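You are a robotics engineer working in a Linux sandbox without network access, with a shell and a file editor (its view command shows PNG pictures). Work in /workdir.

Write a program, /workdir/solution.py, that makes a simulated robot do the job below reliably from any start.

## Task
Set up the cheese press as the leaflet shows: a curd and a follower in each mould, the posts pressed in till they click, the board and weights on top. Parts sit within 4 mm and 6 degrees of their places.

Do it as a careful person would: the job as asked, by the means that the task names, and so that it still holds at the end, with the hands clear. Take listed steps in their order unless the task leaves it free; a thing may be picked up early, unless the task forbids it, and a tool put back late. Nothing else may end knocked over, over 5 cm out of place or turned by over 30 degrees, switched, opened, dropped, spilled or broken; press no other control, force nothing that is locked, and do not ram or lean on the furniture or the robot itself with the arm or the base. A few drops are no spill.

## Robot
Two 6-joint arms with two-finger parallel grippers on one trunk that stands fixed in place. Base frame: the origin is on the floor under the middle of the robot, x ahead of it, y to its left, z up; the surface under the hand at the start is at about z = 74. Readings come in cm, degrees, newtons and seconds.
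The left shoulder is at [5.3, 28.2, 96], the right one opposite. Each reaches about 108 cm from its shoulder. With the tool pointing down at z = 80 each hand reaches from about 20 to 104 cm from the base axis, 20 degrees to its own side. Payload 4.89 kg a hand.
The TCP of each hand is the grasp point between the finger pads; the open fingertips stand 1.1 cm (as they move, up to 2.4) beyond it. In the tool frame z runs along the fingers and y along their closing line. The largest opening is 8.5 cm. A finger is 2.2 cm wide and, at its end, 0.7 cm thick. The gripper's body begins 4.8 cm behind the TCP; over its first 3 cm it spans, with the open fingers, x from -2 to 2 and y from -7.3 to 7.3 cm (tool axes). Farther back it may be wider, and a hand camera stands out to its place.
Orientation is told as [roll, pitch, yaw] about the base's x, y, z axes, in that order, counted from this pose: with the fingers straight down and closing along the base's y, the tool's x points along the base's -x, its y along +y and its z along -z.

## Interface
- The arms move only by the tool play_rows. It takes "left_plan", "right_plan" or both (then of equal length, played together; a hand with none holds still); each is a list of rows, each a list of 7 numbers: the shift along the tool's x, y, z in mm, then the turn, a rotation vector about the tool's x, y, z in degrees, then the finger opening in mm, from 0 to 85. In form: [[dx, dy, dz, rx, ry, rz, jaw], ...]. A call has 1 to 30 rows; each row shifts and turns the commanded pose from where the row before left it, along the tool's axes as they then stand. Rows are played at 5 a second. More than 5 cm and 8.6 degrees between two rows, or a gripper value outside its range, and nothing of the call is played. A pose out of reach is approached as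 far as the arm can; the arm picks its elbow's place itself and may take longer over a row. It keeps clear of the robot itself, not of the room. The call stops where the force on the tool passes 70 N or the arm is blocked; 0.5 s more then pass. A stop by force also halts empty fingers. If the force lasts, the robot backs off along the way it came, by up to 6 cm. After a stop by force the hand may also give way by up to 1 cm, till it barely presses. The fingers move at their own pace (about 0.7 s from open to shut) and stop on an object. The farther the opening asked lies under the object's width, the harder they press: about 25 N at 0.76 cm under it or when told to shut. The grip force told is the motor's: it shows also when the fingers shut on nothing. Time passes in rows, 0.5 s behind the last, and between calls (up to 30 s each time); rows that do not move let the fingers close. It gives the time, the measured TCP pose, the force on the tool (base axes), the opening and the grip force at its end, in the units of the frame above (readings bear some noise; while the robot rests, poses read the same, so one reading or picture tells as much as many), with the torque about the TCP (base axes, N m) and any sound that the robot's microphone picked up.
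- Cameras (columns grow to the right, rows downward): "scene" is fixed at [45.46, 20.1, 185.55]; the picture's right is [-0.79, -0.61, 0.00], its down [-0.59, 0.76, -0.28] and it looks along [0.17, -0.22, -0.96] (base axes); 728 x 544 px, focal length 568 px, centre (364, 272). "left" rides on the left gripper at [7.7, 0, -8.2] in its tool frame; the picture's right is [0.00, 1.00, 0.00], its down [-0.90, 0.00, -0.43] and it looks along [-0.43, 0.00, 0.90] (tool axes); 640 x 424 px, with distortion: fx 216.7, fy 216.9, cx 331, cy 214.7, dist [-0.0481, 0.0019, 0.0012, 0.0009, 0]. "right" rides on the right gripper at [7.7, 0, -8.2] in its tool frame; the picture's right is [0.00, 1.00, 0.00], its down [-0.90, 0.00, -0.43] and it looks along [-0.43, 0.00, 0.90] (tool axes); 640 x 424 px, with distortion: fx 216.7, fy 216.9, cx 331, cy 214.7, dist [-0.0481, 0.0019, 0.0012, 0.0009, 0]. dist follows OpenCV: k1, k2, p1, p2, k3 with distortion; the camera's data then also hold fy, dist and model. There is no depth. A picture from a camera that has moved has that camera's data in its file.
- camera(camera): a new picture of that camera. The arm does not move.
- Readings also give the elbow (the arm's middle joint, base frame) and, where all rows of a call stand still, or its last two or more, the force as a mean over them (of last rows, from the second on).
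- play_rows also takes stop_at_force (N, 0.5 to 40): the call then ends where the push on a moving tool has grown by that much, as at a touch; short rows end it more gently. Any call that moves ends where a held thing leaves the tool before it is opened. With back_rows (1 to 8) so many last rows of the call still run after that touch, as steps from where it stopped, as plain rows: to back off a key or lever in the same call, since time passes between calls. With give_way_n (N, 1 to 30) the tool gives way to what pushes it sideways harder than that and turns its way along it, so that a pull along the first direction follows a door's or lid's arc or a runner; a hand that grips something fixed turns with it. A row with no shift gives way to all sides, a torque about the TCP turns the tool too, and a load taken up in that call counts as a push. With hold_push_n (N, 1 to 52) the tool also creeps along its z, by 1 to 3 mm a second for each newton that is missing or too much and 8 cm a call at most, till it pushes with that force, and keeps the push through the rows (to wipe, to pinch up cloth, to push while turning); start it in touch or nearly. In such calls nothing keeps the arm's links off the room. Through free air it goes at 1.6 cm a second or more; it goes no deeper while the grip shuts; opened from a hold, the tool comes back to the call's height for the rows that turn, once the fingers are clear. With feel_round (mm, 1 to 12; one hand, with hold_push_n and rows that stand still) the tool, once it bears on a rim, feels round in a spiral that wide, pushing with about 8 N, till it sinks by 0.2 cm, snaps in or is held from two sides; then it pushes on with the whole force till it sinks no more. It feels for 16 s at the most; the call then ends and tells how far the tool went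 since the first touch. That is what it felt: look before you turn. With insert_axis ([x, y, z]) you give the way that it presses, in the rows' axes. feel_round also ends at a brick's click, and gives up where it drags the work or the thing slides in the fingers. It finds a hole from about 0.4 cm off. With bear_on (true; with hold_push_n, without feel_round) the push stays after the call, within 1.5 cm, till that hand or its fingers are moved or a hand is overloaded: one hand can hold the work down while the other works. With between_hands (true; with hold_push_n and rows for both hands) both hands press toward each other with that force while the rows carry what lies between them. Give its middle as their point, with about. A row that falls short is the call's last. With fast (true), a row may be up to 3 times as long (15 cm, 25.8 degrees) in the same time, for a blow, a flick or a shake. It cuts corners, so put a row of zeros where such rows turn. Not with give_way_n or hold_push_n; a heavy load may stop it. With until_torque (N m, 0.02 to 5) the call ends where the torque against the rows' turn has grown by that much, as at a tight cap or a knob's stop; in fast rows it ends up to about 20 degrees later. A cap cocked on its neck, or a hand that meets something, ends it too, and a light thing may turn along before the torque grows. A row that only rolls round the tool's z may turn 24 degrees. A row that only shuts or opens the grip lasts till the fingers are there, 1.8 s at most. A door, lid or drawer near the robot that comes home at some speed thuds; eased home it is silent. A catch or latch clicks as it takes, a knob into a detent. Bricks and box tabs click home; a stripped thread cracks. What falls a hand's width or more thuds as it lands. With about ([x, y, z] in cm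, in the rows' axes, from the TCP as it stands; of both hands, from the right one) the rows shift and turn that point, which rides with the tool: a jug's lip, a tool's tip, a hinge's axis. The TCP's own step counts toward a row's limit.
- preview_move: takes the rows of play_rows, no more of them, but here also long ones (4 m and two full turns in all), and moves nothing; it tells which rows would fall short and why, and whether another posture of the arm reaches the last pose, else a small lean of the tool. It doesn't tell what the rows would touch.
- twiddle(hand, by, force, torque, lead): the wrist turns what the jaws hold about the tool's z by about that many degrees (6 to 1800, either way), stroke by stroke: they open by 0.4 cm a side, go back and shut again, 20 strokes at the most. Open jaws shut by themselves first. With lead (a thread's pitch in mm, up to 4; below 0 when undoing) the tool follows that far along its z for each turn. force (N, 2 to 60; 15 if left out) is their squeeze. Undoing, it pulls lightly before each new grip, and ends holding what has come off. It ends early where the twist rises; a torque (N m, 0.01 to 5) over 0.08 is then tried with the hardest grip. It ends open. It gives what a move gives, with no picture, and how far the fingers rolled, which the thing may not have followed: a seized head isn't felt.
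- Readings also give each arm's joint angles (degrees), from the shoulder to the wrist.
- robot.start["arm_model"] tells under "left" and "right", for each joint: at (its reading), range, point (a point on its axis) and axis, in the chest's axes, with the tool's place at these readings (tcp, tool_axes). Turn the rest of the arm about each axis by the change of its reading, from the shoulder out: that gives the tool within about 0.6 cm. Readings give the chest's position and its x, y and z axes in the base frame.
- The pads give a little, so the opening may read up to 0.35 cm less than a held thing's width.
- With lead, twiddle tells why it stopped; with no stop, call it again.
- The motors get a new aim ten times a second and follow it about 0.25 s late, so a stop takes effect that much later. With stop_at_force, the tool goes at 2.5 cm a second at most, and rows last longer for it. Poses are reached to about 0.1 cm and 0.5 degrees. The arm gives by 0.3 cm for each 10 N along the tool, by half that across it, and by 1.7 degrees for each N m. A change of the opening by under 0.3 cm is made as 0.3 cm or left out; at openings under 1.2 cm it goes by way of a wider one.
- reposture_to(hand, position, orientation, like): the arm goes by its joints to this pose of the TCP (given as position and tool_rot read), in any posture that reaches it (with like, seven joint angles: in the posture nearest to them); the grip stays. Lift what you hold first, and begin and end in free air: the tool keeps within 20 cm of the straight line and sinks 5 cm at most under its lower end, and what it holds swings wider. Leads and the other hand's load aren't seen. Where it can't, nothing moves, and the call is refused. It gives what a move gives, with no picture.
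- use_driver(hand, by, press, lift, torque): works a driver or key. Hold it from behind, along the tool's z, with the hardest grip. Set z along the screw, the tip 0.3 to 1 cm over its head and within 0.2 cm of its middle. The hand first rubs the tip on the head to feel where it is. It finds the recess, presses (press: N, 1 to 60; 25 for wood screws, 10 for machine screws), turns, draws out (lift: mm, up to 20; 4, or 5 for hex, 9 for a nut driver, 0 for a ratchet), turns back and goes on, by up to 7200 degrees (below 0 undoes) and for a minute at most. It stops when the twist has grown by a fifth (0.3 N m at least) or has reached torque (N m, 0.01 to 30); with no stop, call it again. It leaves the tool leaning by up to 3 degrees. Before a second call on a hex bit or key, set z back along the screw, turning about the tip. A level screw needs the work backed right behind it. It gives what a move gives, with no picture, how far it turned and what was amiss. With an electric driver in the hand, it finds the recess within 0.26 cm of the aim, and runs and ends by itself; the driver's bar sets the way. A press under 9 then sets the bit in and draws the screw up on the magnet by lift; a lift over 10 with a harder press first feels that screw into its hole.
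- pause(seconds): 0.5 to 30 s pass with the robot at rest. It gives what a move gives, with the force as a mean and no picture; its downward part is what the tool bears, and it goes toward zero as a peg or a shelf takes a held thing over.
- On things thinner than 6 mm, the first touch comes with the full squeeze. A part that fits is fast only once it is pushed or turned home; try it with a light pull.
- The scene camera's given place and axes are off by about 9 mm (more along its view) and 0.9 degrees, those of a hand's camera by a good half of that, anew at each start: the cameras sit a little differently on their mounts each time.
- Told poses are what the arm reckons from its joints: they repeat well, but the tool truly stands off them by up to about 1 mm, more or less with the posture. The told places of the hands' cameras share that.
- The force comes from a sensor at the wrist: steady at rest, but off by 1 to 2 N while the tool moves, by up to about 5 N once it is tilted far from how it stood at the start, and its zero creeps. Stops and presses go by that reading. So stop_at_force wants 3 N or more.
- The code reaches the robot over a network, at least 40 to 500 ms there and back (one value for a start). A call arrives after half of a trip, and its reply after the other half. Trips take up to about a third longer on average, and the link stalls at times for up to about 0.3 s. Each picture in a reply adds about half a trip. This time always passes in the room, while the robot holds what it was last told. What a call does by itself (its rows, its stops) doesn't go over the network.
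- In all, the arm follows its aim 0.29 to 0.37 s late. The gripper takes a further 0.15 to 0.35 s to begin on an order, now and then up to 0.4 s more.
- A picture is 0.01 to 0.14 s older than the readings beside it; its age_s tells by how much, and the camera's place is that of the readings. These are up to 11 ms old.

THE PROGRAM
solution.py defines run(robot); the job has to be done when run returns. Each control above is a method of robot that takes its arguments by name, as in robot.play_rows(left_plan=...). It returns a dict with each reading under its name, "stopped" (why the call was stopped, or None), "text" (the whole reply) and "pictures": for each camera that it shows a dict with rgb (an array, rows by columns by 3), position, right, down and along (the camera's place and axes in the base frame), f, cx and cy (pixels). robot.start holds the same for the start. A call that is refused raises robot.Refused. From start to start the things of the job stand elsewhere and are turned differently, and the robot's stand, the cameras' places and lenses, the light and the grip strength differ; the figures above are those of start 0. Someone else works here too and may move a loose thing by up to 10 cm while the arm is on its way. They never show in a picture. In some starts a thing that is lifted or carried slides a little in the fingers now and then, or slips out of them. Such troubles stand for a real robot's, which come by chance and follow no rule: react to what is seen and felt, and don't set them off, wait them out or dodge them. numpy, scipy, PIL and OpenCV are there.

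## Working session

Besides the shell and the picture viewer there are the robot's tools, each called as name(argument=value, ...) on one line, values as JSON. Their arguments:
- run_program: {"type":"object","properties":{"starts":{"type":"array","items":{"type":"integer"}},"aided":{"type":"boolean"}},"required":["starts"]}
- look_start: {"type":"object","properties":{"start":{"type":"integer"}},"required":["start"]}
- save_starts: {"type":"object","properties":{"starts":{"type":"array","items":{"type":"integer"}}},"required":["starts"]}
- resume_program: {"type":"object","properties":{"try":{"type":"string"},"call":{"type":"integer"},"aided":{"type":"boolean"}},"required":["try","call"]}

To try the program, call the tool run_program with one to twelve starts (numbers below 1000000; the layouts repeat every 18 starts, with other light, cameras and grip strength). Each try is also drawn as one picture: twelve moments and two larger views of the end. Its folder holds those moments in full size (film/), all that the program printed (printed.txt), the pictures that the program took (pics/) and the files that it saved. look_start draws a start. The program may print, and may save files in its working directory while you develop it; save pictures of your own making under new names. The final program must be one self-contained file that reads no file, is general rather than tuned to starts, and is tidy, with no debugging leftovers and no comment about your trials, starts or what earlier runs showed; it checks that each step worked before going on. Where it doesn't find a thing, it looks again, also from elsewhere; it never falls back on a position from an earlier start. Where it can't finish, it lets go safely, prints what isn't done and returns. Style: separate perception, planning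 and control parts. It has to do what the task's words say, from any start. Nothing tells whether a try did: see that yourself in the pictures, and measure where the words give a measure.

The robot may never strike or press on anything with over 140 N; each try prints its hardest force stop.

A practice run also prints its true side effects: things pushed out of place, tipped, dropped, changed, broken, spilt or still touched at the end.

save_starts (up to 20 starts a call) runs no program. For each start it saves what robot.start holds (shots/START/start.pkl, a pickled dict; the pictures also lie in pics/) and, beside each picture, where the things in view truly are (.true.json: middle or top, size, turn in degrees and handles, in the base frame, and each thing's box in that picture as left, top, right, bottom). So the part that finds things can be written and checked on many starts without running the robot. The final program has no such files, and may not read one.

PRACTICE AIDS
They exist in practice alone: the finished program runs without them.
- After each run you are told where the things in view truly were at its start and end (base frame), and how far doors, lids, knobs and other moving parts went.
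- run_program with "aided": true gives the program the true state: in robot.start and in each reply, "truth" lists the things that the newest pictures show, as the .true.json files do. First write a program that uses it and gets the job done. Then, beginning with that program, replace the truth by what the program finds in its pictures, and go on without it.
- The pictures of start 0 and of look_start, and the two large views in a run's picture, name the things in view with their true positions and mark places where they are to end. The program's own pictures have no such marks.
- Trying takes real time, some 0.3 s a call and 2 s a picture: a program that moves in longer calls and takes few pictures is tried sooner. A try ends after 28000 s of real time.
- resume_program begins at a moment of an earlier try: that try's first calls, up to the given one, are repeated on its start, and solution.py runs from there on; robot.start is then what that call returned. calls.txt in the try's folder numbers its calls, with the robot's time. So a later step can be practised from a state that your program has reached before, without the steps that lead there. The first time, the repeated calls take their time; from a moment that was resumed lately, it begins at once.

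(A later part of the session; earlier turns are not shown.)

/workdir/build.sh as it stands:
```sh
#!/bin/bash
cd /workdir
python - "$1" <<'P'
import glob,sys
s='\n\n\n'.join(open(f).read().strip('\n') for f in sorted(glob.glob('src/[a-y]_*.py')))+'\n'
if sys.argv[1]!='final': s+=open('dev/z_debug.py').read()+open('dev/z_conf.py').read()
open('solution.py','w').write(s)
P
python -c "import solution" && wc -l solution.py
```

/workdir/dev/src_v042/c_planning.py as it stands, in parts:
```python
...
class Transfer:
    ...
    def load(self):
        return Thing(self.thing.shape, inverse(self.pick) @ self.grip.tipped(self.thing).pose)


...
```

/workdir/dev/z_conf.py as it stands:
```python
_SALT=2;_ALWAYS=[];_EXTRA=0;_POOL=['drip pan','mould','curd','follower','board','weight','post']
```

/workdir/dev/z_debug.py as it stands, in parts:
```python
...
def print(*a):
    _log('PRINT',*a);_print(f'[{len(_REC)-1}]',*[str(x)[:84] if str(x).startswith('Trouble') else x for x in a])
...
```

```bash
cd /workdir && cat src/e_job.py
```

```text
# =============================================================================
# The job
# =============================================================================

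CALIBRATION_LOOKS = [(26, 0, 0), (17, 80, 0), (17, 0, 30), (17, -80, 0), (15, 0, -10)]
CLOSE_LOOKS = [(17, 0, 25), (17, 50, 0), (17, -50, 0)]
TOUR = [(0.15, 0.3), (0.15, 0.8), (0.38, 0.8), (0.38, 0.3),
        (0.62, 0.3), (0.62, 0.8), (0.85, 0.8), (0.85, 0.3)]
TOUR_CHANGES = [(0.0, 34), (0.09, 42), (-0.09, 37)]
NUDGES = [np.zeros((1, 3)), np.zeros((1, 3)), circle(0.15, 0, count=6), circle(0.32, 0, count=10)]
ATTEMPTS = 9


class Job:
    def __init__(self, robot):
        scene = Camera(robot, "scene")
        self.overhead = scene if tilt(scene.first.told) > 148 else None
        self.hands = {hand.arm: hand for hand in (Hand(robot, "left"), Hand(robot, "right"))}
        self.bench = None
        self.doubt = 3.0        # how far off the map may be; 0 once the cameras are calibrated
        self.vain_tours = 0     # how many surveys in a row have left something missing
        self.done = []          # the seats that are finished

    # ---- moving about ----

    def terrain(self):
        return Terrain(self.bench.things if self.bench else [], self.doubt)

    def tools(self):
        return {arm: hand.pose for arm, hand in self.hands.items()}

    def nearest_hand(self, point):
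        return min(self.hands.values(), key=lambda hand: norm(hand.arm.shoulder - point))

    def travel(self, hand, goal, opening=None):
        """Brings a hand over everything to the goal, or as near above it as there is room."""
        for other in self.hands.values():
            if other is not hand and goal is not hand.arm.home:
                self.park(other)
        width = round(max(hand.width, opening or 0), 1)
        path = plan_path(hand.arm, self.terrain(), hand.pose, goal, width, hand.load)
        if path is None:
            raise Trouble(f"there is no free way for the {hand.side} arm")
        if opening is not None and opening != hand.opening:
            hand.follow([path.pop(0)])
            hand.open_to(opening)
        hand.follow(path, pace=3.0 if hand.load else 4.5)

    def park(self, hand):
        if norm(hand.pose[:3, 3] - hand.arm.home[:3, 3]) > 3:
            self.travel(hand, hand.arm.home)

    def look_at(self, hand, target, *how):
        pose = plan_look(hand.arm, self.terrain(), target, *how)
        if pose is None:
            return None
        self.travel(hand, pose, opening=8.5)
        return hand.look()

    # ---- finding things ----

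    def overview(self):
        """A view of the whole table; by a raised hand if the fixed camera isn't overhead."""
        if self.overhead is None:
            hand = next(iter(self.hands.values()))
            self.travel(hand, LOOKOUT, opening=8.5)
            return hand.look()
        for hand in self.hands.values():
            self.park(hand)
        return self.overhead.look()

    def look_around(self):
        """Views of the whole table by the hands' cameras, from elsewhere after a vain tour."""
        low, high = self.bench.table.min(0), self.bench.table.max(0)
        aside, height = TOUR_CHANGES[self.vain_tours % len(TOUR_CHANGES)]
        if self.doubt or BOARD in self.bench.missing():     # it may be lying on top of the posts
            height += 7
        for across, ahead in TOUR:
            target = np.append(low + (high - low) * (ahead, across + aside), TABLE_Z)
            view = self.look_at(self.nearest_hand(target), target, height)
            if view is not None:
                yield view

    def survey(self):
        """Brings the map up to date from above, then has the hands look for what is missing."""
        view = self.overview()
        if self.bench is None or not self.bench.seats:
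            self.bench = Bench(view)
            if self.bench.missing():
                self.bench.add_standing([view, *self.look_around()], (0.65, 0.35))
        else:
            self.bench.drop_gone(view)
            self.bench.follow_base(view)
            views = [view, *self.look_around()]
            self.bench.review(views)
            for thing in self.bench.loose(*STOCK):
                if thing.fallen:
                    self.study(thing, nearest_views(views, thing.middle))
        self.vain_tours = self.vain_tours + 1 if self.bench.missing() else 0

    def study(self, thing, views):
        """Makes sure from close by how a fallen thing lies."""
        hand = self.nearest_hand(thing.middle)
        close = filter(None, (self.look_at(hand, thing.middle, *how) for how in CLOSE_LOOKS))
        found = right_way_round([*views, *close], thing, self.bench.things)
        thing.pose = found.pose
        if found.refuted:
            self.bench.things.remove(thing)

    def calibrate(self, hand):
        """Works out how a hand's camera and the overhead one sit, from views of the base."""
        base = self.bench.base.thing
        if base is None:
            raise Trouble("the base is nowhere to be seen")
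        views = [self.look_at(hand, base.middle, *how) for how in CALIBRATION_LOOKS]
        views = [view for view in views if view is not None]
        if not views:
            raise Trouble("the base cannot be looked at from close by")
        mount, marks, others, agreement = fit_hand_mount(views, base, self.bench.things)
        if min(agreement) < 0.7:
            raise Trouble("the views of the base do not agree")
        hand.camera.mount = mount
        if self.overhead is not None:
            overview = self.overview()
            seen = find_by_outline(overview, marks[0], reach=6)
            overview.pose = marks[0].pose @ inverse(seen.pose) @ overview.pose
            mount, _, agreement = fit_mount([overview], marks, others, FIXED, WIDE)
            if min(agreement) < 0.7:
                raise Trouble("the view from above does not agree with the close ones")
            self.overhead.mount = mount
        self.survey()
        return gap_to_front(views, marks[0])

    # ---- the steps for one part ----

    def choose(self, seat):
        """A part for a seat, a fallen one first, and where it goes: there, or to a better place."""
        parts = self.bench.loose(seat.shape)
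        if not parts or (seat.shape in self.bench.missing() and self.vain_tours < 3):
            raise Trouble(f"a {seat.shape.name} is nowhere to be seen")
        standing = [part for part in parts if not part.fallen]
        for group in [[part] for part in parts if part.fallen] + [standing]:
            terrains = {part: Terrain(without(part, self.bench.things)) for part in group}
            plans = [plan_transfer(self.tools(), part, seat.pose, terrain)
                     for part, terrain in terrains.items()]
            if any(plans):
                return min(filter(None, plans), key=lambda plan: plan.cost), seat
            for part, terrain in terrains.items():
                spots = self.bench.free_spots(self.overview(), part)
                spot = plan_relay(self.tools(), part, seat.pose, terrain, spots)
                if spot is not None:
                    return plan_transfer(self.tools(), part, spot, terrain), Seat(seat.shape, spot)
            if any(map(self.shove, group)):
                raise Trouble(f"a {seat.shape.name} was hemmed in and had to be pushed free")
        raise Trouble(f"no {seat.shape.name} can be brought to its place")

    def shove(self, thing):
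        """Pushes a thing along the table to where it can be taken; tells if there was a way."""
        plan = plan_shove(self.tools(), thing, without(thing, self.bench.things), self.bench.table)
        if plan is None:
            return False
        hand, (_, start, way) = self.hands[plan[0]], plan
        self.travel(hand, start, opening=0.0)
        if not hand.feel_down(start[2, 3], 5, step=0.5):
            hand.feel_along(way, 8, step=0.5)
            thing.pose = shift(*(hand.pose - start)[:2, 3]) @ thing.pose
        self.travel(hand, hand.pose)
        return True

    def observe(self, hand, thing, least_match):
        """Looks at a loose thing from close by; tells how far it is from where it was thought."""
        view, before = hand.look(), thing.middle
        found = locate([view], thing, self.bench.things)
        if found.match < least_match:
            self.bench.things.remove(thing)
            raise Trouble(f"the {thing.shape.name} is not where it was seen")
        thing.pose = found.pose
        for gone in self.bench.drop_gone(view):
            raise Trouble(f"a {gone.shape.name} has left its place")
        return norm(thing.middle - before)

    def pick(self, plan, seat):
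        """Takes the plan's thing, following it if it is moved; gives the plan as carried out."""
        thing, name = plan.thing, plan.thing.shape.name
        for _ in range(4):
            hand = self.hands[plan.arm]
            self.travel(hand, plan.pick, plan.grip.approach)
            self.observe(hand, thing, 0.45)
            terrain = Terrain(without(thing, self.bench.things))
            plan = plan_transfer({plan.arm: hand.pose}, thing, seat.pose, terrain)
            if plan is None:
                break
            hold = inverse(thing.pose) @ plan.pick
            self.travel(hand, plan.pick, plan.grip.approach)
            blocked = hand.feel_down(plan.pick[2, 3], 5, step=0.5)
            shaded = thing.shape is CURD and tilt(thing.pose) > 45      # by the leaning hand
            if not shaded and self.observe(hand, thing, 0.25) > 0.4:
                continue
            if blocked and hand.pose[2, 3] > plan.pick[2, 3] + 0.4:
                break
            spun = aligned(thing.shape.period, hand.pose @ inverse(hold), thing.pose)
            hand.adjust(spun @ hold, np.zeros(3))
            if hand.grasp(thing, plan.grip):
                self.bench.things.remove(thing)
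                thing.pose = spun
                return replace(plan, pick=hand.pose)
            hand.open_to(plan.grip.approach)
            if thing.shape is not CURD:
                break
            thing.misses += (hand.pose[:3, 1],)     # it has yielded here; try another side at once
        thing.misses += (hand.pose[:3, 1],)
        raise Trouble(f"the {name} could not be taken")

    def aim(self, hand, seat):
        """The tool's pose that puts the load in the seat, from a picture that shows both."""
        if hand.load is None:
            raise Trouble(f"the {seat.shape.name} has slipped out of the fingers")
        view = hand.look()
        pads = shift(z=fingertip(hand.width) - 0.9)
        hand.load = locate_held(view, hand.load, pads, self.bench.things)
        if hand.load.refuted:
            raise Trouble(f"the {seat.shape.name} has shifted in the fingers")
        held = Thing(seat.shape, view.tool @ hand.load.pose)
        if seat.support is not None and not self.bench.refit(view, seat, [held]):
            raise Trouble("the press is not where it was")
        return aligned(seat.shape.period, held.pose, seat.pose) @ inverse(hand.load.pose)

    def line_up(self, hand, seat):
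        """Brings the load just over its guides; gives the tool's pose for the seated load."""
        for _ in range(5):
            goal = self.aim(hand, seat)
            hover = goal[2, 3] + seat.entry + 0.5
            high = hand.pose[2, 3] > hover + 0.4
            above = shift(z=max(hand.pose[2, 3], hover) - goal[2, 3]) @ goal
            if hand.adjust(above, hand.load.pose[:3, 3]) and not high:
                break
            if high and hand.feel_down(hover, 6, step=0.5):
                hand.rise(1)
                break
        return goal

    def gauge(self, hand, seat):
        """Learns how far a post has slid in the fingers by setting it on the wood by its socket."""
        outward = seat.pose[:2, 3] - self.bench.base.thing.middle[:2]
        hand.rise(2)
        hand.move_to(shift(*1.5 * outward / norm(outward)) @ hand.pose)
        surface = seat.pose[2, 3] + TENON + hand.pose[2, 3] - (hand.pose @ hand.load.pose)[2, 3]
        if hand.feel_down(surface - 1.0, 4, step=0.2) and hand.load is not None:
            slide = shift(z=surface - hand.pose[2, 3])
            hand.load.pose = inverse(hand.pose) @ slide @ hand.pose @ hand.load.pose
        hand.rise(0.8)

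    def insert(self, hand, grip, seat, nudges):
        """Lowers the load into the seat, trying each nudge aside; tells whether it went in."""
        goal = self.line_up(hand, seat)
        start, height = hand.pose, goal[2, 3]
        if seat.shape is CURD:      # the fingers don't fit into a mould, so it slides the rest
            height = raised_clear(self.terrain(), goal, [grip.width], 6.0)[2, 3]
        for nudge in nudges:
            hand.move_to(shift(*nudge) @ start)
            if seat.shape is CURD:
                inside = not hand.feel_down(height, 4) or hand.pose[2, 3] < height + 0.6
            else:
                inside = hand.sink_to(height)
            if seat.shape is PAN and seat.support:      # on a rail it just swivels in the fingers
                hand.rub(0.25)
            if inside or seat.shape is PAN or not seat.entry:
                return True
            hand.rise(start[2, 3] - hand.pose[2, 3])
        return False

    def put(self, plan, seat):
        """Carries the load to the seat and lets go of it there."""
        hand, load = self.hands[plan.arm], plan.load
        hand.rise(2, pace=0.6)
        seated = aligned(seat.shape.period, plan.place @ load.pose, seat.pose)
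        self.travel(hand, shift(z=seat.entry + 1.5) @ seated @ inverse(load.pose))
        for nudges in NUDGES:
            if self.insert(hand, plan.grip, seat, nudges):
                hand.open_to(plan.grip.release)
                return
            if seat.shape is POST:
                self.gauge(hand, seat)
        raise Trouble(f"the {seat.shape.name} does not go into its place")

    def check(self, hand, seat):
        """Lifts the hand off a part that it has set down, and looks whether that sits right."""
        others, thing = list(self.bench.things), Thing(seat.shape, seat.pose)
        self.bench.things.append(thing)
        self.travel(hand, hand.pose)
        view = hand.look()
        if seat.support is not None:
            self.bench.refit(view, seat, [thing])
        found, right = seat.inspect([view], others)
        self.bench.things = others + [found] if found else others
        if not right:
            raise Trouble(f"the {seat.shape.name} does not sit right")
        seat.thing = found

    def press_home(self, post):
        """Presses a post down with shut fingertips till it clicks."""
        plan = plan_press(self.tools(), post, self.bench.things)
        if plan is None:
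            raise Trouble("the top of a post is out of reach")
        hand, top = self.hands[plan[0]], plan[1]
        self.travel(hand, top, opening=0.0)
        for force in (50, 60):
            if hand.feel_down(top[2, 3] - 0.6, 5) and not hand.clicked:
                hand.press(force)
            hand.rise(1)
            if hand.clicked:
                return
        raise Trouble("a post did not click")

    def fill(self, seat):
        """Brings a part to the seat, by way of a place on the table if need be."""
        for _ in range(3):
            if seat.thing is not None:
                break
            plan, target = self.choose(seat)
            plan = self.pick(plan, target)
            hand = self.hands[plan.arm]
            try:
                self.put(plan, target)
            finally:
                if hand.load is not None:
                    racked = seat.shape is POST and not plan.thing.fallen
                    origin = Seat(seat.shape, plan.thing.pose, TENON * racked)
                    self.put(replace(plan, place=plan.pick), origin)
                    self.bench.things.append(plan.thing)
            self.check(hand, target)
        if seat.thing is None:
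            raise Trouble(f"the {seat.shape.name} cannot be brought to its place")
        if seat.shape is POST and not any(hand.clicked for hand in self.hands.values()):
            self.press_home(seat.thing)
        for hand in self.hands.values():
            hand.clicked = False
        self.done.append(seat)

    # ---- the whole ----

    def let_go(self):
        """Sets down whatever the hands still hold, and lifts them clear."""
        for hand in self.hands.values():
            if hand.is_gripping():
                hand.feel_down(TABLE_Z + 2, 5)
                hand.open_to(min(hand.width + 1.5, 8.5))
            if hand.pose[2, 3] < hand.arm.home[2, 3] - 6:
                hand.rise(5)

    def insist(self, step, *arguments):
        """Runs a step; after any trouble it takes a fresh look at the table and tries again."""
        for attempt in range(ATTEMPTS):
            try:
                if attempt:
                    self.let_go()
                    self.survey()
                return step(*arguments)
            except Trouble as trouble:
                print(f"Trouble: {trouble}.")
        raise Trouble("a step failed too often")

    def build(self):
        self.insist(self.survey)
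        for hand in self.hands.values():
            base_pose = self.insist(self.calibrate, hand)
        self.bench.base.thing.pose, self.doubt = base_pose, 0.0
        self.bench.seats = press_seats(self.bench.base)
        for seat in self.bench.seats:
            self.insist(self.fill, seat)

    def withdraw(self):
        self.let_go()
        for hand in self.hands.values():
            self.park(hand)

    def report(self):
        seats = self.bench.seats if self.bench else []
        left = [seat.shape.name for seat in seats if seat not in self.done]
        if seats and not left:
            return "The cheese press is set up."
        return f"Not done: {', '.join(left) or 'any part of the press'}."


def run(robot):
    job = Job(robot)
    for stage in (job.build, job.withdraw):
        try:
            stage()
        except Trouble as trouble:
            print(f"Stopped: {trouble}.")
    print(job.report())
```

```bash
cd /workdir && ./build.sh final && md5sum solution.py dev/solution_v042.py && ls runs/043_start2017 runs/043_start2017/pics | head -80
```

```text
2197 solution.py
0d4604ee67ae750cdcd86d8a5a7cfe67  solution.py
0d4604ee67ae750cdcd86d8a5a7cfe67  dev/solution_v042.py
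runs/043_start2017:
calls.txt
film
film.png
log.txt
pics
printed.txt
rec.pkl
solution.py

runs/043_start2017/pics:
000_left.json
000_left.png
000_right.json
000_right.png
000_scene.json
000_scene.png
004_scene.json
004_scene.png
007_left.json
007_left.png
009_left.json
009_left.png
012_left.json
012_left.png
014_left.json
014_left.png
017_left.json
017_left.png
029_scene.json
029_scene.png
032_left.json
032_left.png
034_left.json
034_left.png
037_left.json
037_left.png
039_left.json
039_left.png
042_left.json
042_left.png
045_scene.json
045_scene.png
046_scene.json
046_scene.png
049_right.json
049_right.png
051_right.json
051_right.png
054_right.json
054_right.png
056_right.json
056_right.png
059_right.json
059_right.png
062_scene.json
062_scene.png
063_scene.json
063_scene.png
067_right.json
067_right.png
070_right.json
070_right.png
078_right.json
078_right.png
081_right.json
081_right.png
088_right.json
088_right.png
093_right.json
093_right.png
096_right.json
096_right.png
103_right.json
103_right.png
106_right.json
106_right.png
112_right.json
112_right.png
117_right.json
```

```bash
cd /workdir && grep -l "left the tool" runs/*/printed.txt | wc -l; ls runs | wc -l; sed -n 100,106p runs/043_start2017/calls.txt | cut -c1-400; cat lq
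```

```text
46
171
100 195.8 s play_rows
101 197.9 s play_rows
102 200.2 s play_rows
103 201.3 s pause
104 202.3 s pause
105 203.4 s pause
106 204.5 s pause
#!/bin/bash
# compact log: lq RUN from to [exclude]
W=${W:-165} /workdir/lg $1 $2 $3 "refit\|< review\|search <\|follow_base\|park/\|look_at/\|${4:-XXXX}" | sed 's/ t [0-9.]* / /; s/locate_held < aim /held /; s/STOP force.*/STOP/; s/plan_transfer < //; s/locate < //; s/ dyaw.*shift/ shift/; s/ h-*[0-9.]* t/ t/'
```

View /workdir/runs/043_start2017/pics/063_scene.png

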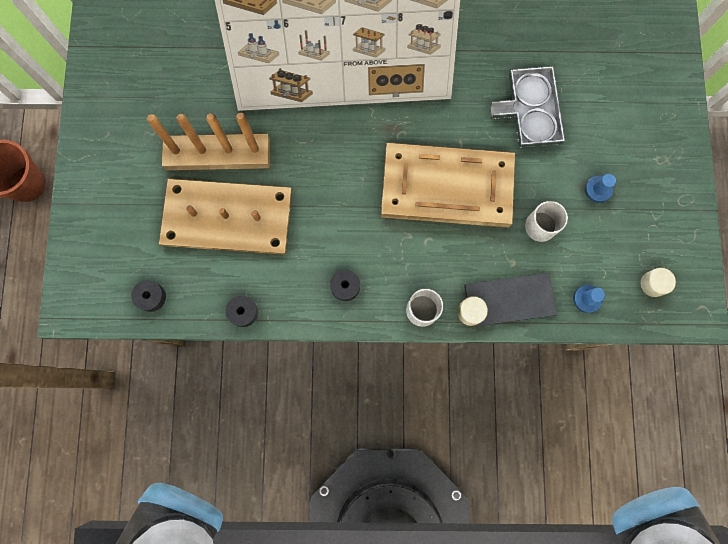

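```bash
cd /workdir && for f in $(grep -l "left the tool" runs/*/log.txt); do echo "== $f"; grep -B1 "left the tool" $f | grep -v PRINT | cut -c1-230; done | head -150; ls runs/043_start2017/pics | grep scene
```

```text
== runs/004_start7/log.txt
[44]     r pick/move_to/follow 7 t 97.0 [79.07, -26.38, 79.99] [-1.0, 0.4, 104.0] F [-0.8, 0.3, -1.4] w 0.32 24.8 
[45]     r put/travel/follow 19 t 99.5 [73.74, -18.26, 86.51] [-0.7, -0.5, 63.3] F [-0.6, -0.1, 0.5] w 0.0 23.5 STOP stopped in row 8 (right hand): the held thing left the tool; the commanded pose is now the measured one
--
    raise Trouble(f"the {self.side} arm was {stopped}")
<run_path>.Trouble: the right arm was stopped in row 8 (right hand): the held thing left the tool; the commanded pose is now the measured one
== runs/007_start14/log.txt
[143]     r adjust/move_to/follow 2 t 264.8 [79.19, -44.02, 78.42] [0.3, -10.1, -0.6] F [-1.1, -0.8, -0.1] w 7.52 0.1 
[144]     r pick/grasp/open_to 2 t 267.0 [79.19, -43.99, 78.31] [0.3, -10.1, -0.6] F [-0.8, -0.3, -0.4] w 4.44 2.4 STOP stopped in row 2 (right hand): the held thing left the tool; the commanded pose is now the measured one
== runs/007_start6/log.txt
[60]     r rise/move_to/follow 7 t 127.8 [85.56, -24.59, 82.26] [0.0, -10.1, -2.0] F [-0.3, -0.6, -1.4] w 6.01 41.2 
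[61]     r put/travel/follow 18 t 130.7 [83.46, -7.64, 87.72] [-0.4, -9.9, 11.1] F [0.2, -0.6, -1.0] w 5.4 0.0 STOP stopped in row 11 (right hand): the held thing left the tool; the commanded pose is now the measured one
== runs/007_start7/log.txt
[317]     l rise/move_to/follow 7 t 629.2 [43.95, 36.36, 78.52] [0.0, 0.2, -0.7] F [0.1, -0.5, -4.8] w 5.48 29.0 
[318]     l put/travel/follow 23 t 633.0 [57.99, 16.67, 92.56] [0.2, 0.4, -3.8] F [0.6, -0.7, -0.1] w 0.0 12.1 STOP stopped in row 14 (left hand): the held thing left the tool; the commanded pose is now the measured one heard: thu
== runs/009_start1/log.txt
[174]     r rise/move_to/follow 7 t 324.0 [77.21, -36.97, 81.34] [0.0, -10.0, 13.2] F [0.5, 0.0, -0.1] w 2.61 25.7 
[175]     r put/travel/follow 23 t 327.2 [78.4, -16.11, 92.31] [-0.3, -10.1, 15.6] F [0.4, -0.3, 0.5] w 0.0 20.9 STOP stopped in row 13 (right hand): the held thing left the tool; the commanded pose is now the measured one heard: 
== runs/009_start14/log.txt
[39]     r rise/move_to/follow 7 t 94.4 [96.87, -48.16, 79.33] [-0.1, -9.7, 79.5] F [0.3, 0.2, -1.7] w 0.28 37.0 
[40]     r put/travel/follow 18 t 96.4 [96.83, -47.28, 85.01] [0.1, -9.3, 73.6] F [-0.1, 0.4, -0.3] w 0.0 33.3 STOP stopped in row 6 (right hand): the held thing left the tool; the commanded pose is now the measured one
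--
[72]     r rise/move_to/follow 7 t 164.6 [96.37, -48.09, 79.34] [0.0, -10.1, 79.3] F [0.0, -0.8, -1.9] w 0.28 37.6 
[73]     r put/travel/follow 18 t 166.4 [96.41, -48.02, 84.96] [-0.3, -10.1, 78.8] F [-0.5, -0.2, -0.3] w 0.0 33.4 STOP stopped in row 5 (right hand): the held thing left the tool; the commanded pose is now the measured one
--
[277]     r rise/move_to/follow 7 t 520.5 [89.55, -56.11, 81.31] [-0.2, -9.7, -0.4] F [-0.4, 0.3, -1.4] w 2.6 41.8 
[278]     r put/travel/follow 25 t 523.0 [89.63, -47.12, 89.03] [-0.3, -9.9, 0.8] F [0.1, -0.2, 0.0] w 0.0 33.6 STOP stopped in row 9 (right hand): the held thing left the tool; the commanded pose is now the measured one
--
[416]     l rise/move_to/follow 7 t 793.6 [91.14, 16.16, 92.51] [0.2, -10.1, -10.9] F [0.1, 0.6, -0.1] w 1.56 42.0 
[417]     l put/travel/follow 14 t 796.7 [85.29, -1.1, 96.81] [0.1, -10.0, -22.3] F [0.1, 0.5, 0.5] w 0.0 30.3 STOP stopped in row 12 (left hand): the held thing left the tool; the commanded pose is now the measured one
== runs/009_start15/log.txt
[168]     r adjust/move_to/follow 2 t 325.6 [67.04, -33.57, 78.26] [-0.3, -0.3, 2.6] F [1.0, -0.9, 0.5] w 7.52 0.0 
[169]     r pick/grasp/open_to 2 t 328.0 [67.04, -33.56, 78.21] [-0.1, 0.0, 2.6] F [0.1, -0.4, 0.7] w 4.48 2.1 STOP stopped in row 2 (right hand): the held thing left the tool; the commanded pose is now the measured one
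--
[190]     r rise/move_to/follow 7 t 363.6 [83.03, -39.36, 81.4] [0.0, -20.5, 17.2] F [0.8, -0.4, 0.1] w 2.59 43.6 
[191]     r put/travel/follow 22 t 366.7 [84.43, -23.33, 89.15] [-0.1, -20.3, 18.2] F [0.0, -1.0, 0.3] w 0.0 33.3 STOP stopped in row 11 (right hand): the held thing left the tool; the commanded pose is now the measured one
== runs/009_start6/log.txt
[115]     r pick/grasp/open_to 2 t 212.4 [71.91, -36.59, 78.22] [-0.2, -0.1, 3.2] F [-0.3, 0.7, 1.1] w 4.28 4.2 
[116]     r rise/move_to/follow 7 t 214.7 [71.88, -36.57, 80.21] [-0.2, 0.3, 3.2] F [-0.3, -0.1, -0.5] w 4.4 0.1 STOP stopped in row 7 (right hand): the held thing left the tool; the commanded pose is now the measured one
--
[185]     r rise/move_to/follow 7 t 335.8 [81.24, -39.33, 81.13] [-0.2, 0.0, 13.4] F [-0.3, -0.2, -0.8] w 2.56 42.5 
[186]     r put/travel/follow 21 t 338.7 [81.06, -23.78, 89.13] [0.1, -0.1, 17.3] F [-0.1, -0.1, 0.1] w 0.0 32.6 STOP stopped in row 11 (right hand): the held thing left the tool; the commanded pose is now the measured one
--
[443]     r rise/move_to/follow 7 t 820.6 [65.94, -1.17, 78.6] [0.1, 0.0, 30.1] F [-0.1, 0.2, -4.1] w 5.32 43.0 
[444]     r put/travel/follow 17 t 823.5 [70.81, -1.51, 95.83] [0.0, -0.3, 48.0] F [-0.2, 0.5, 0.1] w 0.0 30.7 STOP stopped in row 10 (right hand): the held thing left the tool; the commanded pose is now the measured one heard: th
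== runs/011_start1/log.txt
[148]     r pick/grasp/open_to 2 t 284.4 [59.21, -46.26, 78.31] [-0.3, 0.2, 1.7] F [0.4, -0.4, 0.8] w 4.53 0.9 
[149]     r rise/move_to/follow 7 t 286.4 [59.21, -46.25, 80.26] [-0.3, 0.1, 1.7] F [0.3, -0.7, -0.1] w 4.47 0.0 STOP stopped in row 7 (right hand): the held thing left the tool; the commanded pose is now the measured one
--
[225]     l rise/move_to/follow 7 t 422.6 [55.86, -33.53, 81.34] [0.0, -10.2, -36.2] F [-0.3, 0.0, -1.1] w 2.55 25.8 
[226]     l put/travel/follow 18 t 424.1 [56.22, -33.06, 87.0] [0.0, -10.2, -36.2] F [0.0, 0.4, -0.5] w 0.0 20.7 STOP stopped in row 5 (left hand): the held thing left the tool; the commanded pose is now the measured one
--
[305]     l rise/move_to/follow 7 t 570.2 [83.38, 44.03, 92.42] [-0.1, -10.1, -35.7] F [-0.3, 1.0, -0.5] w 1.59 26.0 
[306]     l put/travel/follow 30 t 575.2 [78.99, 7.01, 109.53] [0.1, -10.0, -35.7] F [-0.3, -0.4, 0.5] w 0.0 21.4 STOP stopped in row 22 (left hand): the held thing left the tool; the commanded pose is now the measured one heard: 
== runs/011_start14/log.txt
[116]     r adjust/move_to/follow 2 t 226.4 [68.33, -30.07, 79.27] [0.2, -10.3, -1.7] F [-0.5, -0.5, 0.4] w 7.57 0.0 
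[117]     r pick/grasp/open_to 2 t 228.5 [68.33, -30.07, 79.2] [0.2, -10.3, -1.7] F [-0.5, -0.3, 0.2] w 4.49 2.2 STOP stopped in row 2 (right hand): the held thing left the tool; the commanded pose is now the measured one
--
[169]     r adjust/move_to/follow 2 t 320.0 [79.28, -43.89, 78.34] [0.1, -10.2, -0.3] F [-1.9, 0.4, 0.4] w 7.57 0.1 
[170]     r pick/grasp/open_to 2 t 322.0 [79.27, -43.89, 78.38] [0.1, -10.2, -0.3] F [-1.1, 0.3, 0.0] w 4.49 1.7 STOP stopped in row 2 (right hand): the held thing left the tool; the commanded pose is now the measured one
--
[417]     r rise/move_to/follow 7 t 786.2 [63.63, -2.23, 78.77] [0.1, -20.1, 44.5] F [-0.4, -0.2, -4.5] w 5.45 41.6 
[418]     r put/travel/follow 18 t 788.7 [68.57, -2.97, 88.29] [0.2, -20.0, 48.7] F [-1.1, -0.2, -1.0] w 0.0 19.9 STOP stopped in row 8 (right hand): the held thing left the tool; the commanded pose is now the measured one
== runs/012_start2/log.txt
[142]     r rise/move_to/follow 7 t 316.7 [49.24, -17.57, 80.2] [0.2, -0.2, 13.2] F [0.2, -0.2, -0.8] w 4.49 2.2 
[143]     r put/travel/follow 14 t 320.2 [66.71, -13.9, 90.8] [0.3, 0.0, 16.3] F [0.0, -0.3, -1.0] w 4.49 2.1 STOP stopped in row 14 (right hand): the held thing left the tool; the commanded pose is now the measured one
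--
[152]     r put/put/open_to 2 t 336.4 [49.19, -17.65, 79.2] [0.0, -0.3, 13.4] F [-0.4, -0.2, 0.5] w 5.84 0.1 
--
[484]     l pick/grasp/open_to 2 t 1057.0 [46.86, 1.66, 76.66] [-0.1, 0.3, -29.2] F [0.7, 0.9, -0.2] w 5.41 32.9 
[485]     l rise/move_to/follow 7 t 1060.2 [46.88, 1.6, 79.11] [-0.1, 0.0, -29.2] F [0.2, 1.1, -0.5] w 0.0 23.9 STOP stopped in row 7 (left hand): the held thing left the tool; the commanded pose is now the measured one
== runs/012_start3/log.txt
[98]     l adjust/move_to/follow 2 t 198.3 [48.26, -33.85, 78.54] [9.7, -8.6, -36.2] F [1.0, 0.7, 1.1] w 7.51 0.0 
[99]     l pick/grasp/open_to 2 t 200.3 [48.27, -33.84, 78.59] [9.7, -8.6, -36.2] F [1.2, 0.9, 1.6] w 4.49 2.2 STOP stopped in row 2 (left hand): the held thing left the tool; the commanded pose is now the measured one
== runs/012_start4/log.txt
[130]     r adjust/move_to/follow 2 t 254.2 [76.85, -13.75, 78.18] [-0.2, 0.1, 17.5] F [-0.6, 0.2, 0.4] w 7.56 0.0 
[131]     r pick/grasp/open_to 2 t 256.6 [76.85, -13.75, 78.22] [-0.2, 0.1, 17.5] F [-0.6, -0.2, 0.4] w 4.48 2.4 STOP stopped in row 2 (right hand): the held thing left the tool; the commanded pose is now the measured one
--
[152]     r adjust/move_to/follow 2 t 286.0 [70.2, -24.33, 78.23] [0.1, -0.1, 14.4] F [0.1, 0.0, 0.4] w 7.56 0.1 
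[153]     r pick/grasp/open_to 2 t 288.5 [70.19, -24.33, 78.28] [0.1, -0.1, 14.4] F [-0.1, 0.2, 0.8] w 4.72 9.0 STOP stopped in row 2 (right hand): the held thing left the tool; the commanded pose is now the measured one
[154]     r rise/move_to/follow 7 t 289.9 [70.19, -24.34, 80.03] [0.1, -0.1, 14.4] F [-0.3, 0.3, 0.1] w 4.36 0.5 STOP stopped in row 5 (right hand): the held thing left the tool; the commanded pose is now the measured one
== runs/013_start11/log.txt
[96]     r adjust/move_to/follow 2 t 198.8 [59.48, -21.98, 78.18] [0.2, 0.3, -1.4] F [-0.5, 0.3, 0.3] w 7.55 0.2 
[97]     r pick/grasp/open_to 2 t 201.0 [59.47, -21.97, 78.23] [0.3, 0.3, -1.4] F [-0.6, 0.2, 0.8] w 4.52 1.9 STOP stopped in row 2 (right hand): the held thing left the tool; the commanded pose is now the measured one
== runs/013_start5/log.txt
[116]     r adjust/move_to/follow 2 t 220.8 [50.64, -12.06, 78.6] [-0.5, -15.3, 11.7] F [-0.4, 0.1, 0.2] w 7.57 0.1 
[117]     r pick/grasp/open_to 2 t 223.1 [50.62, -12.06, 78.64] [-0.5, -15.3, 11.7] F [-0.9, 0.1, 0.2] w 4.47 2.9 STOP stopped in row 2 (right hand): the held thing left the tool; the commanded pose is now the measured one
== runs/013_start7/log.txt
[178]     r adjust/move_to/follow 2 t 380.7 [44.23, -27.37, 79.06] [0.3, -0.8, 20.7] F [0.2, 0.6, 1.0] w 7.56 0.1 
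[179]     r pick/grasp/open_to 2 t 383.2 [44.22, -27.37, 79.08] [0.3, -0.8, 20.7] F [0.2, 0.6, 1.3] w 4.52 2.3 STOP stopped in row 2 (right hand): the held thing left the tool; the commanded pose is now the measured one
--
[436]     r rise/move_to/follow 7 t 907.1 [46.75, 21.23, 78.58] [-0.1, 0.1, 25.7] F [0.6, 0.5, -3.6] w 5.32 29.6 
[437]     r put/travel/follow 18 t 909.8 [51.19, 15.87, 90.98] [-0.1, 0.1, 25.2] F [0.2, 0.4, 0.4] w 0.0 17.8 STOP stopped in row 9 (right hand): the held thing left the tool; the commanded pose is now the measured one
== runs/013_start8/log.txt
[239]     r adjust/move_to/follow 2 t 539.9 [69.27, -33.31, 78.18] [0.0, -0.4, 1.7] F [0.3, 0.1, 0.7] w 7.52 0.0 
[240]     r pick/grasp/open_to 2 t 542.1 [69.29, -33.3, 78.23] [0.4, -0.2, 1.7] F [0.0, -0.5, -0.4] w 4.48 0.4 STOP stopped in row 2 (right hand): the held thing left the tool; the commanded pose is now the measured one
--
[561]     l pick/grasp/open_to 2 t 1178.7 [51.99, -8.89, 76.66] [0.0, 0.2, -35.2] F [0.1, -0.6, -1.7] w 5.48 37.1 
[562]     l rise/move_to/follow 7 t 1181.5 [52.01, -8.88, 79.09] [0.0, -0.3, -35.2] F [1.4, -1.5, -1.7] w 0.0 29.8 STOP stopped in row 7 (left hand): the held thing left the tool; the commanded pose is now the measured one
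--
[594]     r rise/move_to/follow 7 t 1245.2 [51.88, -9.06, 78.56] [0.3, 0.1, 8.6] F [0.6, 0.3, -5.5] w 5.45 36.5 
[595]     r put/travel/follow 16 t 1247.0 [52.31, -9.04, 85.37] [0.3, 0.0, 9.3] F [-0.1, 1.0, -1.5] w 3.72 1.7 STOP stopped in row 6 (right hand): the held thing left the tool; the commanded pose is now the measured one
--
[672]     l rise/move_to/follow 7 t 1391.0 [61.79, 46.47, 78.63] [-0.3, 0.1, 25.2] F [1.6, -1.6, -6.4] w 5.48 36.6 
[673]     l put/travel/follow 24 t 1395.0 [67.15, 18.84, 93.48] [0.0, -0.2, 51.0] F [2.3, -1.2, -2.3] w 0.12 2.0 STOP stopped in row 16 (left hand): the held thing left the tool; the commanded pose is now the measured one heard: t
== runs/017_start0/log.txt
[166]     r adjust/move_to/follow 2 t 329.0 [55.9, -30.62, 78.97] [0.6, -2.6, 11.0] F [0.2, 0.3, 0.6] w 7.57 0.2 
[167]     r pick/grasp/open_to 2 t 331.2 [55.9, -30.62, 79.0] [0.6, -2.7, 11.0] F [0.0, 0.2, 0.3] w 5.51 0.2 STOP stopped in row 2 (right hand): the held thing left the tool; the commanded pose is now the measured one
== runs/017_start13/log.txt
[98]     r pick/grasp/open_to 2 t 235.0 [50.7, -17.61, 78.83] [-4.4, -17.0, 15.6] F [-0.1, -0.9, -0.3] w 4.59 1.7 
[99]     r rise/move_to/follow 7 t 237.1 [50.7, -17.63, 80.76] [-4.4, -17.0, 15.6] F [-0.4, 0.0, -2.3] w 4.56 1.4 STOP stopped in row 7 (right hand): the held thing left the tool; the commanded pose is now the measured one
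--
[108]     r put/put/open_to 2 t 253.1 [50.87, -17.64, 78.92] [-4.4, -16.9, 15.6] F [-0.1, -0.7, -0.8] w 5.83 0.0 
--
[145]     r pick/grasp/open_to 2 t 331.9 [50.65, -17.64, 78.82] [-0.5, -19.6, 2.1] F [-0.6, -0.7, -0.1] w 4.59 1.6 
[146]     r rise/move_to/follow 7 t 334.1 [50.68, -17.64, 80.76] [-0.4, -19.8, 2.1] F [0.5, -0.6, -1.4] w 5.4 0.4 STOP stopped in row 7 (right hand): the held thing left the tool; the commanded pose is now the measured one
--
[202]     r adjust/move_to/follow 2 t 467.1 [66.7, -36.92, 78.24] [0.0, 0.2, 2.7] F [-0.5, 0.3, -0.1] w 7.53 0.1 
[203]     r pick/grasp/open_to 2 t 470.0 [66.71, -36.93, 78.24] [0.0, 0.2, 2.7] F [0.1, 0.1, 1.0] w 3.97 12.7 STOP stopped in row 2 (right hand): the held thing left the tool; the commanded pose is now the measured one
--
[542]     l rise/move_to/follow 7 t 1245.6 [91.47, 33.21, 78.59] [0.0, -0.3, 5.3] F [1.3, 0.0, -5.5] w 5.48 29.8 
[543]     l put/travel/follow 21 t 1247.8 [91.13, 32.56, 84.53] [-0.1, -0.4, 2.8] F [0.8, -0.8, -1.5] w 0.0 0.2 STOP stopped in row 6 (left hand): the held thing left the tool; the commanded pose is now the measured one
--
[574]     l rise/move_to/follow 7 t 1313.6 [91.5, 33.46, 78.6] [-0.1, -0.1, -2.6] F [0.6, -0.7, -5.2] w 5.43 29.8 
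[575]     l put/travel/follow 21 t 1315.6 [91.33, 33.2, 84.25] [-0.1, -0.2, -3.4] F [0.1, -0.3, -1.3] w 0.59 1.6 STOP stopped in row 5 (left hand): the held thing left the tool; the commanded pose is now the measured one
== runs/017_start16/log.txt
[136]     l adjust/move_to/follow 2 t 286.6 [60.21, 7.39, 78.21] [-0.1, -0.3, -14.4] F [0.2, -0.2, 0.2] w 7.53 0.1 
[137]     l pick/grasp/open_to 2 t 289.0 [60.21, 7.38, 78.25] [-0.1, -0.3, -14.4] F [-0.6, -0.1, 2.2] w 3.99 13.5 STOP stopped in row 2 (left hand): the held thing left the tool; the commanded pose is now the measured one
--
[211]     r adjust/move_to/follow 2 t 416.4 [81.3, -32.07, 78.23] [-0.1, -0.2, -0.8] F [-0.2, 0.3, 0.2] w 7.53 0.0 
[212]     r pick/grasp/open_to 2 t 418.9 [81.27, -32.08, 78.16] [-0.1, -0.2, -0.8] F [0.2, 0.4, 0.3] w 4.89 0.0 STOP stopped in row 2 (right hand): the held thing left the tool; the commanded pose is now the measured one
--
[261]     r adjust/move_to/follow 2 t 509.8 [81.37, -32.14, 78.24] [0.2, -0.4, -2.8] F [-0.3, 0.7, 0.8] w 7.53 0.1 
[262]     r pick/grasp/open_to 2 t 512.2 [81.36, -32.13, 78.26] [0.2, -0.3, -2.8] F [-0.2, 0.6, 0.6] w 4.56 2.1 STOP stopped in row 2 (right hand): the held thing left the tool; the commanded pose is now the measured one
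--
[311]     r adjust/move_to/follow 2 t 598.2 [81.21, -32.19, 78.24] [0.1, 0.0, -3.7] F [0.1, 0.5, 0.5] w 7.53 0.0 
[312]     r pick/grasp/open_to 2 t 600.6 [81.25, -32.09, 78.26] [0.1, 0.0, -3.7] F [0.0, 0.6, 0.7] w 5.52 0.0 STOP stopped in row 2 (right hand): the held thing left the tool; the commanded pose is now the measured one
== runs/017_start17/log.txt
[118]     r adjust/move_to/follow 2 t 230.6 [48.32, -36.16, 79.0] [-0.2, 0.2, 2.3] F [-0.6, -0.2, 0.1] w 7.56 0.0 
[119]     r pick/grasp/open_to 2 t 232.7 [48.33, -36.14, 78.92] [0.1, 0.6, 2.4] F [-1.3, 0.3, 0.3] w 4.68 0.3 STOP stopped in row 2 (right hand): the held thing left the tool; the commanded pose is now the measured one
--
[155]     r pick/grasp/open_to 2 t 310.1 [47.87, -35.92, 79.13] [-2.3, -0.8, 0.6] F [-0.5, 0.6, 1.7] w 4.47 2.6 
[156]     r rise/move_to/follow 7 t 312.1 [47.96, -36.0, 81.05] [-2.4, -0.8, 0.6] F [-0.3, 0.2, -0.7] w 4.35 0.0 STOP stopped in row 7 (right hand): the held thing left the tool; the commanded pose is now the measured one
== runs/021_start17/log.txt
[159]     l pick/grasp/open_to 2 t 293.3 [48.31, -36.12, 79.02] [-0.8, -1.3, -43.2] F [-0.7, -0.5, 0.6] w 4.71 0.8 
[160]     l pick/grasp/open_to 2 t 295.2 [48.38, -36.05, 78.97] [-0.8, -1.3, -43.2] F [-0.3, -0.5, -0.6] w 4.53 1.1 STOP stopped in row 2 (left hand): the held thing left the tool; the commanded pose is now the measured one
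== runs/021_start6/log.txt
[166]     r rise/move_to/follow 7 t 315.5 [71.89, -36.6, 80.14] [-0.1, -0.1, 18.3] F [-0.8, 0.2, -1.3] w 4.33 4.2 
[167]     r put/travel/follow 20 t 317.8 [73.58, -29.4, 87.01] [-0.3, 0.0, 19.7] F [-0.5, -0.1, -0.3] w 4.4 0.1 STOP stopped in row 8 (right hand): the held thing left the tool; the commanded pose is now the measured one
== runs/022_start100/log.txt
000_scene.json
000_scene.png
004_scene.json
004_scene.png
029_scene.json
029_scene.png
045_scene.json
045_scene.png
046_scene.json
046_scene.png
062_scene.json
062_scene.png
063_scene.json
063_scene.png
139_scene.json
139_scene.png
169_scene.json
169_scene.png
205_scene.json
205_scene.png
232_scene.json
232_scene.png
260_scene.json
260_scene.png
288_scene.json
288_scene.png
295_scene.json
295_scene.png
322_scene.json
322_scene.png
329_scene.json
329_scene.png
356_scene.json
356_scene.png
363_scene.json
363_scene.png
390_scene.json
390_scene.png
```

```bash
cd /workdir && cat dev/z_*.py | head -220; python3 -c "
import pickle
r=pickle.load(open('runs/043_start2017/rec.pkl','rb'))
print(type(r), len(r))
x=r[5] if isinstance(r,list) else r
print(type(x), x.keys() if hasattr(x,'keys') else [type(y) for y in x])
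"
```

```text
_SALT=2;_ALWAYS=[];_EXTRA=0;_POOL=['drip pan','mould','curd','follower','board','weight','post']
_SALT=2;_ALWAYS=[];_EXTRA=0;_POOL=['drip pan','mould','curd','follower','board','weight','post']

_fill=Job.fill;_holds=holds;_FORCE=[]
def holds(arm,terrain,thing,grip,*a,**k):
    if _FORCE and thing.shape is PAN and grip.cant!=_FORCE[1] and norm(thing.pose[:2,3]-_FORCE[0][:2,3])<2 and abs(wrap(heading(thing.pose)-heading(_FORCE[0])))<8: return iter(())
    return _holds(arm,terrain,thing,grip,*a,**k)
def fill(self,seat):
    if len(self.done)>=2: return
    if seat.shape is PAN and not hasattr(self,'pushed'):
        self.pushed=1;pan=self.bench.loose(PAN)[0]
        if pan.pose[0,3]>99 and pan.pose[1,3]<-40:
            d=5+int(abs(_REC[0][2]['left_position'][0])*100)%5
            ter=Terrain(without(pan,self.bench.things));way=np.array([d+PUSH_GAP,0,0])
            c,arm,tool=min((o for o in pushers(self.tools(),self.terrain(),pan,0) if pose_cost(o[1],ter,shift(*way)@o[2],0.0)<9),key=lambda o:o[0])
            h=self.hands[arm];self.travel(h,tool,opening=0.0);h.feel_down(tool[2,3],5,step=.5);h.feel_along(way,8,step=.5);self.travel(h,h.pose)
            print('TEST pushed',d)
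        else:
            _FORCE[:]=[pan.pose.copy(),22];print('TEST forced')
    _fill(self,seat)
Job.fill=fill
_grasp=Hand.grasp
def grasp(self,thing,grip):
    r=_grasp(self,thing,grip)
    if thing.shape is PAN:print('grasp',grip.width,'cant',grip.cant,r,self.width,thing.pose[:2,3],'lean',round(180-tilt(self.pose)))
    return r
Hand.grasp=grasp
Job.report=lambda s:f'done {len(s.done)}'
_SALT=2;_ALWAYS=[];_EXTRA=0;_POOL=['drip pan','mould','curd','follower','board','weight','post']


# ---------------------------------------------------------------- development only
import pickle as _pk, traceback as _tb, sys as _sys, time as _time
np.set_printoptions(precision=2, suppress=True, linewidth=200)
_SH={'cheese press base':BASE,'drip pan':PAN,'cheese mould':MOULD,'curd round':CURD,'follower':FOLLOWER,'pressing board':BOARD,'iron weight':WEIGHT,'press post':POST}
_DUE=[];_DROPS={};_REC=[];_LOG=[];_TRUTH=[[]]
def _log(*a):
    _LOG.append(f'[{len(_REC)-1}] '+' '.join(str(x) for x in a))
class _Robot:
    def __init__(s,r):
        s.r=r;s.start=r.start;s.Refused=r.Refused;s.keep('start',{},r.start)
    def keep(s,name,k,rep):
        d=dict(rep);d['pictures']={c:{a:b for a,b in p.items() if a!='rgb'} for c,p in rep.get('pictures',{}).items()}
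        _REC.append((name,k,d))
        if name=='camera':_TRUTH[0]=rep.get('truth') or []
    def __getattr__(s,name):
        def f(**k):
            fr=[f.name for f in _tb.extract_stack()[-6:]]
            if name=='play_rows' and _DUE and fr[-5:-2]==['put','travel','follow']:
                key=[x for x in k if x.endswith('_plan')][0];rows=k[key];n=int(_DUE.pop()*len(rows));w=_REC[-1][2][key[:-5]+'_gripper_width']
                k={key:(rows[:n]+[r[:6]+[min(85,10*w+12)] for r in (rows+[[0]*7]*3)[n:n+3]])[:30]};rep=s.r.play_rows(**k);s.keep(name,k,rep)
                k={key:[[0]*6+[min(85,10*w+12)]]*3};rep=s.r.play_rows(**k);s.keep(name,k,rep)
                k={key:[[0]*6+[rows[0][6]]]*3};rep=s.r.play_rows(**k);rep['stopped']=f'TEST DROP row {n}/{len(rows)}'
            else: rep=getattr(s.r,name)(**k)
            s.keep(name,k,rep)
            if name=='play_rows':
                side='left' if 'left_plan' in k else 'right';rows=k[side+'_plan']
                who=[fr.name for fr in _tb.extract_stack()[-6:-2]]
                _log('   ',side[0],'/'.join(who[-3:]),len(rows),'t',rep['t'],rep[side+'_position'],rep[side+'_tool_rot'],'F',rep[side+'_contact_force'],'w',rep[side+'_gripper_width'],rep[side+'_grasp_force'],'STOP '+rep['stopped'][:110] if rep['stopped'] else '',*[l for l in rep['text'].split('\n') if 'heard' in l])
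            return rep
        return f
def _err(t,pose=None):
    if t is None: return 'None'
    pose=t.pose if pose is None else pose
    c=apply(pose,t.shape.middle+([0,-2.3,0] if t.shape is PAN else [0,0,.3] if t.shape is BASE else 0))
    s=f'{t.shape.name} m{t.match:.2f} at {c} h{heading(pose):.1f} t{tilt(pose):.1f}'
    T=[x for x in _TRUTH[0] if _SH.get(x['name']) is t.shape]
    if T:
        x=min(T,key=lambda x:norm(c-x['centre']));s+=f" ERR {c-x['centre']} tilt {x['tilt']}"+(f" dyaw {wrap(heading(pose)-x['yaw'],360 if t.shape is not BOARD else 180):.1f}" if t.shape.period else '')
    return s
def _wrap(name,show):
    old=globals()[name]
    def new(*a,**k):
        r=old(*a,**k);caller=_sys._getframe(1).f_code.co_name
        m=show(caller,r,*a)
        if m:_log(name,'<',caller,m)
        return r
    globals()[name]=new
_wrap('fit',lambda c,r,*a:None if c in('search','fitted','<genexpr>','<listcomp>','locate','is_gone','best_fit','locate_held','find_stray') else _err(r))
_wrap('best_fit',lambda c,r,*a:None if c=='locate' else _err(r))
_wrap('locate',lambda c,r,*a:_err(r))
_wrap('locate_held',lambda c,r,v,l,*a:_err(r,v.tool@r.pose)+f' shift {r.pose[:3,3]-l.pose[:3,3]} rot {rotation_vector(r.pose@inverse(l.pose))}')
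_wrap('search',lambda c,r,v,sh,*a:sh.name+': '+' | '.join(_err(t) for t in r[:4] if t.match>.2))
_wrap('fit_mount',lambda c,r,*a:f'{r[0][:3,3]} {rotation_vector(r[0])} agree {np.array(r[2])} '+' | '.join(_err(t) for t in r[1][:2]))
_wrap('plan_transfer',lambda c,r,*a:None if c in('<genexpr>','<listcomp>','plan_relay') else r and f'{r.arm.side} cost {r.cost:.1f} lean {180-tilt(r.pick):.0f} {180-tilt(r.place):.0f} yaw {r.arm.yaw(r.pick):.0f} {r.arm.yaw(r.place):.0f} grip {r.grip.width}')
_wrap('looks_empty',lambda c,r,*a:str(r))
_put=Job.put
def put(self,plan,seat):
    q=_DROPS.get(seat.shape.name)
    if q and seat.support is not None:
        f=q.pop(0)
        if f is not None:_DUE.append(f)
    return _put(self,plan,seat)
Job.put=put
_wrap('find_stray',lambda c,r,*a:_err(r))
_wrap('right_way_round',lambda c,r,*a:_err(r))
_wrap('plan_shove',lambda c,r,*a:'None' if r is None else f'{r[0].side} {r[1][:3,3]} {r[2]}')
_wrap('plan_relay',lambda c,r,*a:'None' if r is None else f'{r[:3,3]} t{tilt(r):.0f}')
def _schedule(start):
    g=np.random.default_rng(int(abs(start['left_position'][0]*1e4+start['left_position'][1]*100))+_SALT)
    names=list(_ALWAYS)+list(g.choice(_POOL,_EXTRA,replace=False)) if _EXTRA else _ALWAYS
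    for n in names:
        c=[v for k,v in STOCK.items() if k.name==n][0];_DROPS[str(n)]=_DROPS.get(n,[])+[None]*int(g.integers(c if list(names).count(n)==1 else 2))+[round(float(g.uniform(.1,.85)),2)]
    if _DROPS:_print(_DROPS)
_run=run;_print=print
def print(*a):
    _log('PRINT',*a);_print(f'[{len(_REC)-1}]',*[str(x)[:84] if str(x).startswith('Trouble') else x for x in a])
def run(robot,save=True):
    _schedule(robot.start);r=_Robot(robot);t0=_time.process_time()
    try:_run(r)
    except Exception:
        print(_tb.format_exc()[-700:])
        if save:
            for c in('scene','left','right'):r.camera(camera=c)
    _print('calls',len(_REC),'pics',sum(x[0]=='camera' for x in _REC),'cpu',round(_time.process_time()-t0),'snaps',sum('snap' in x[2].get('text','') for x in _REC))
    if save:
        open('log.txt','w').write('\n'.join(_LOG)+'\n');_pk.dump(_REC,open('rec.pkl','wb'))
<class 'list'> 357
<class 'tuple'> [<class 'str'>, <class 'dict'>, <class 'dict'>]
```

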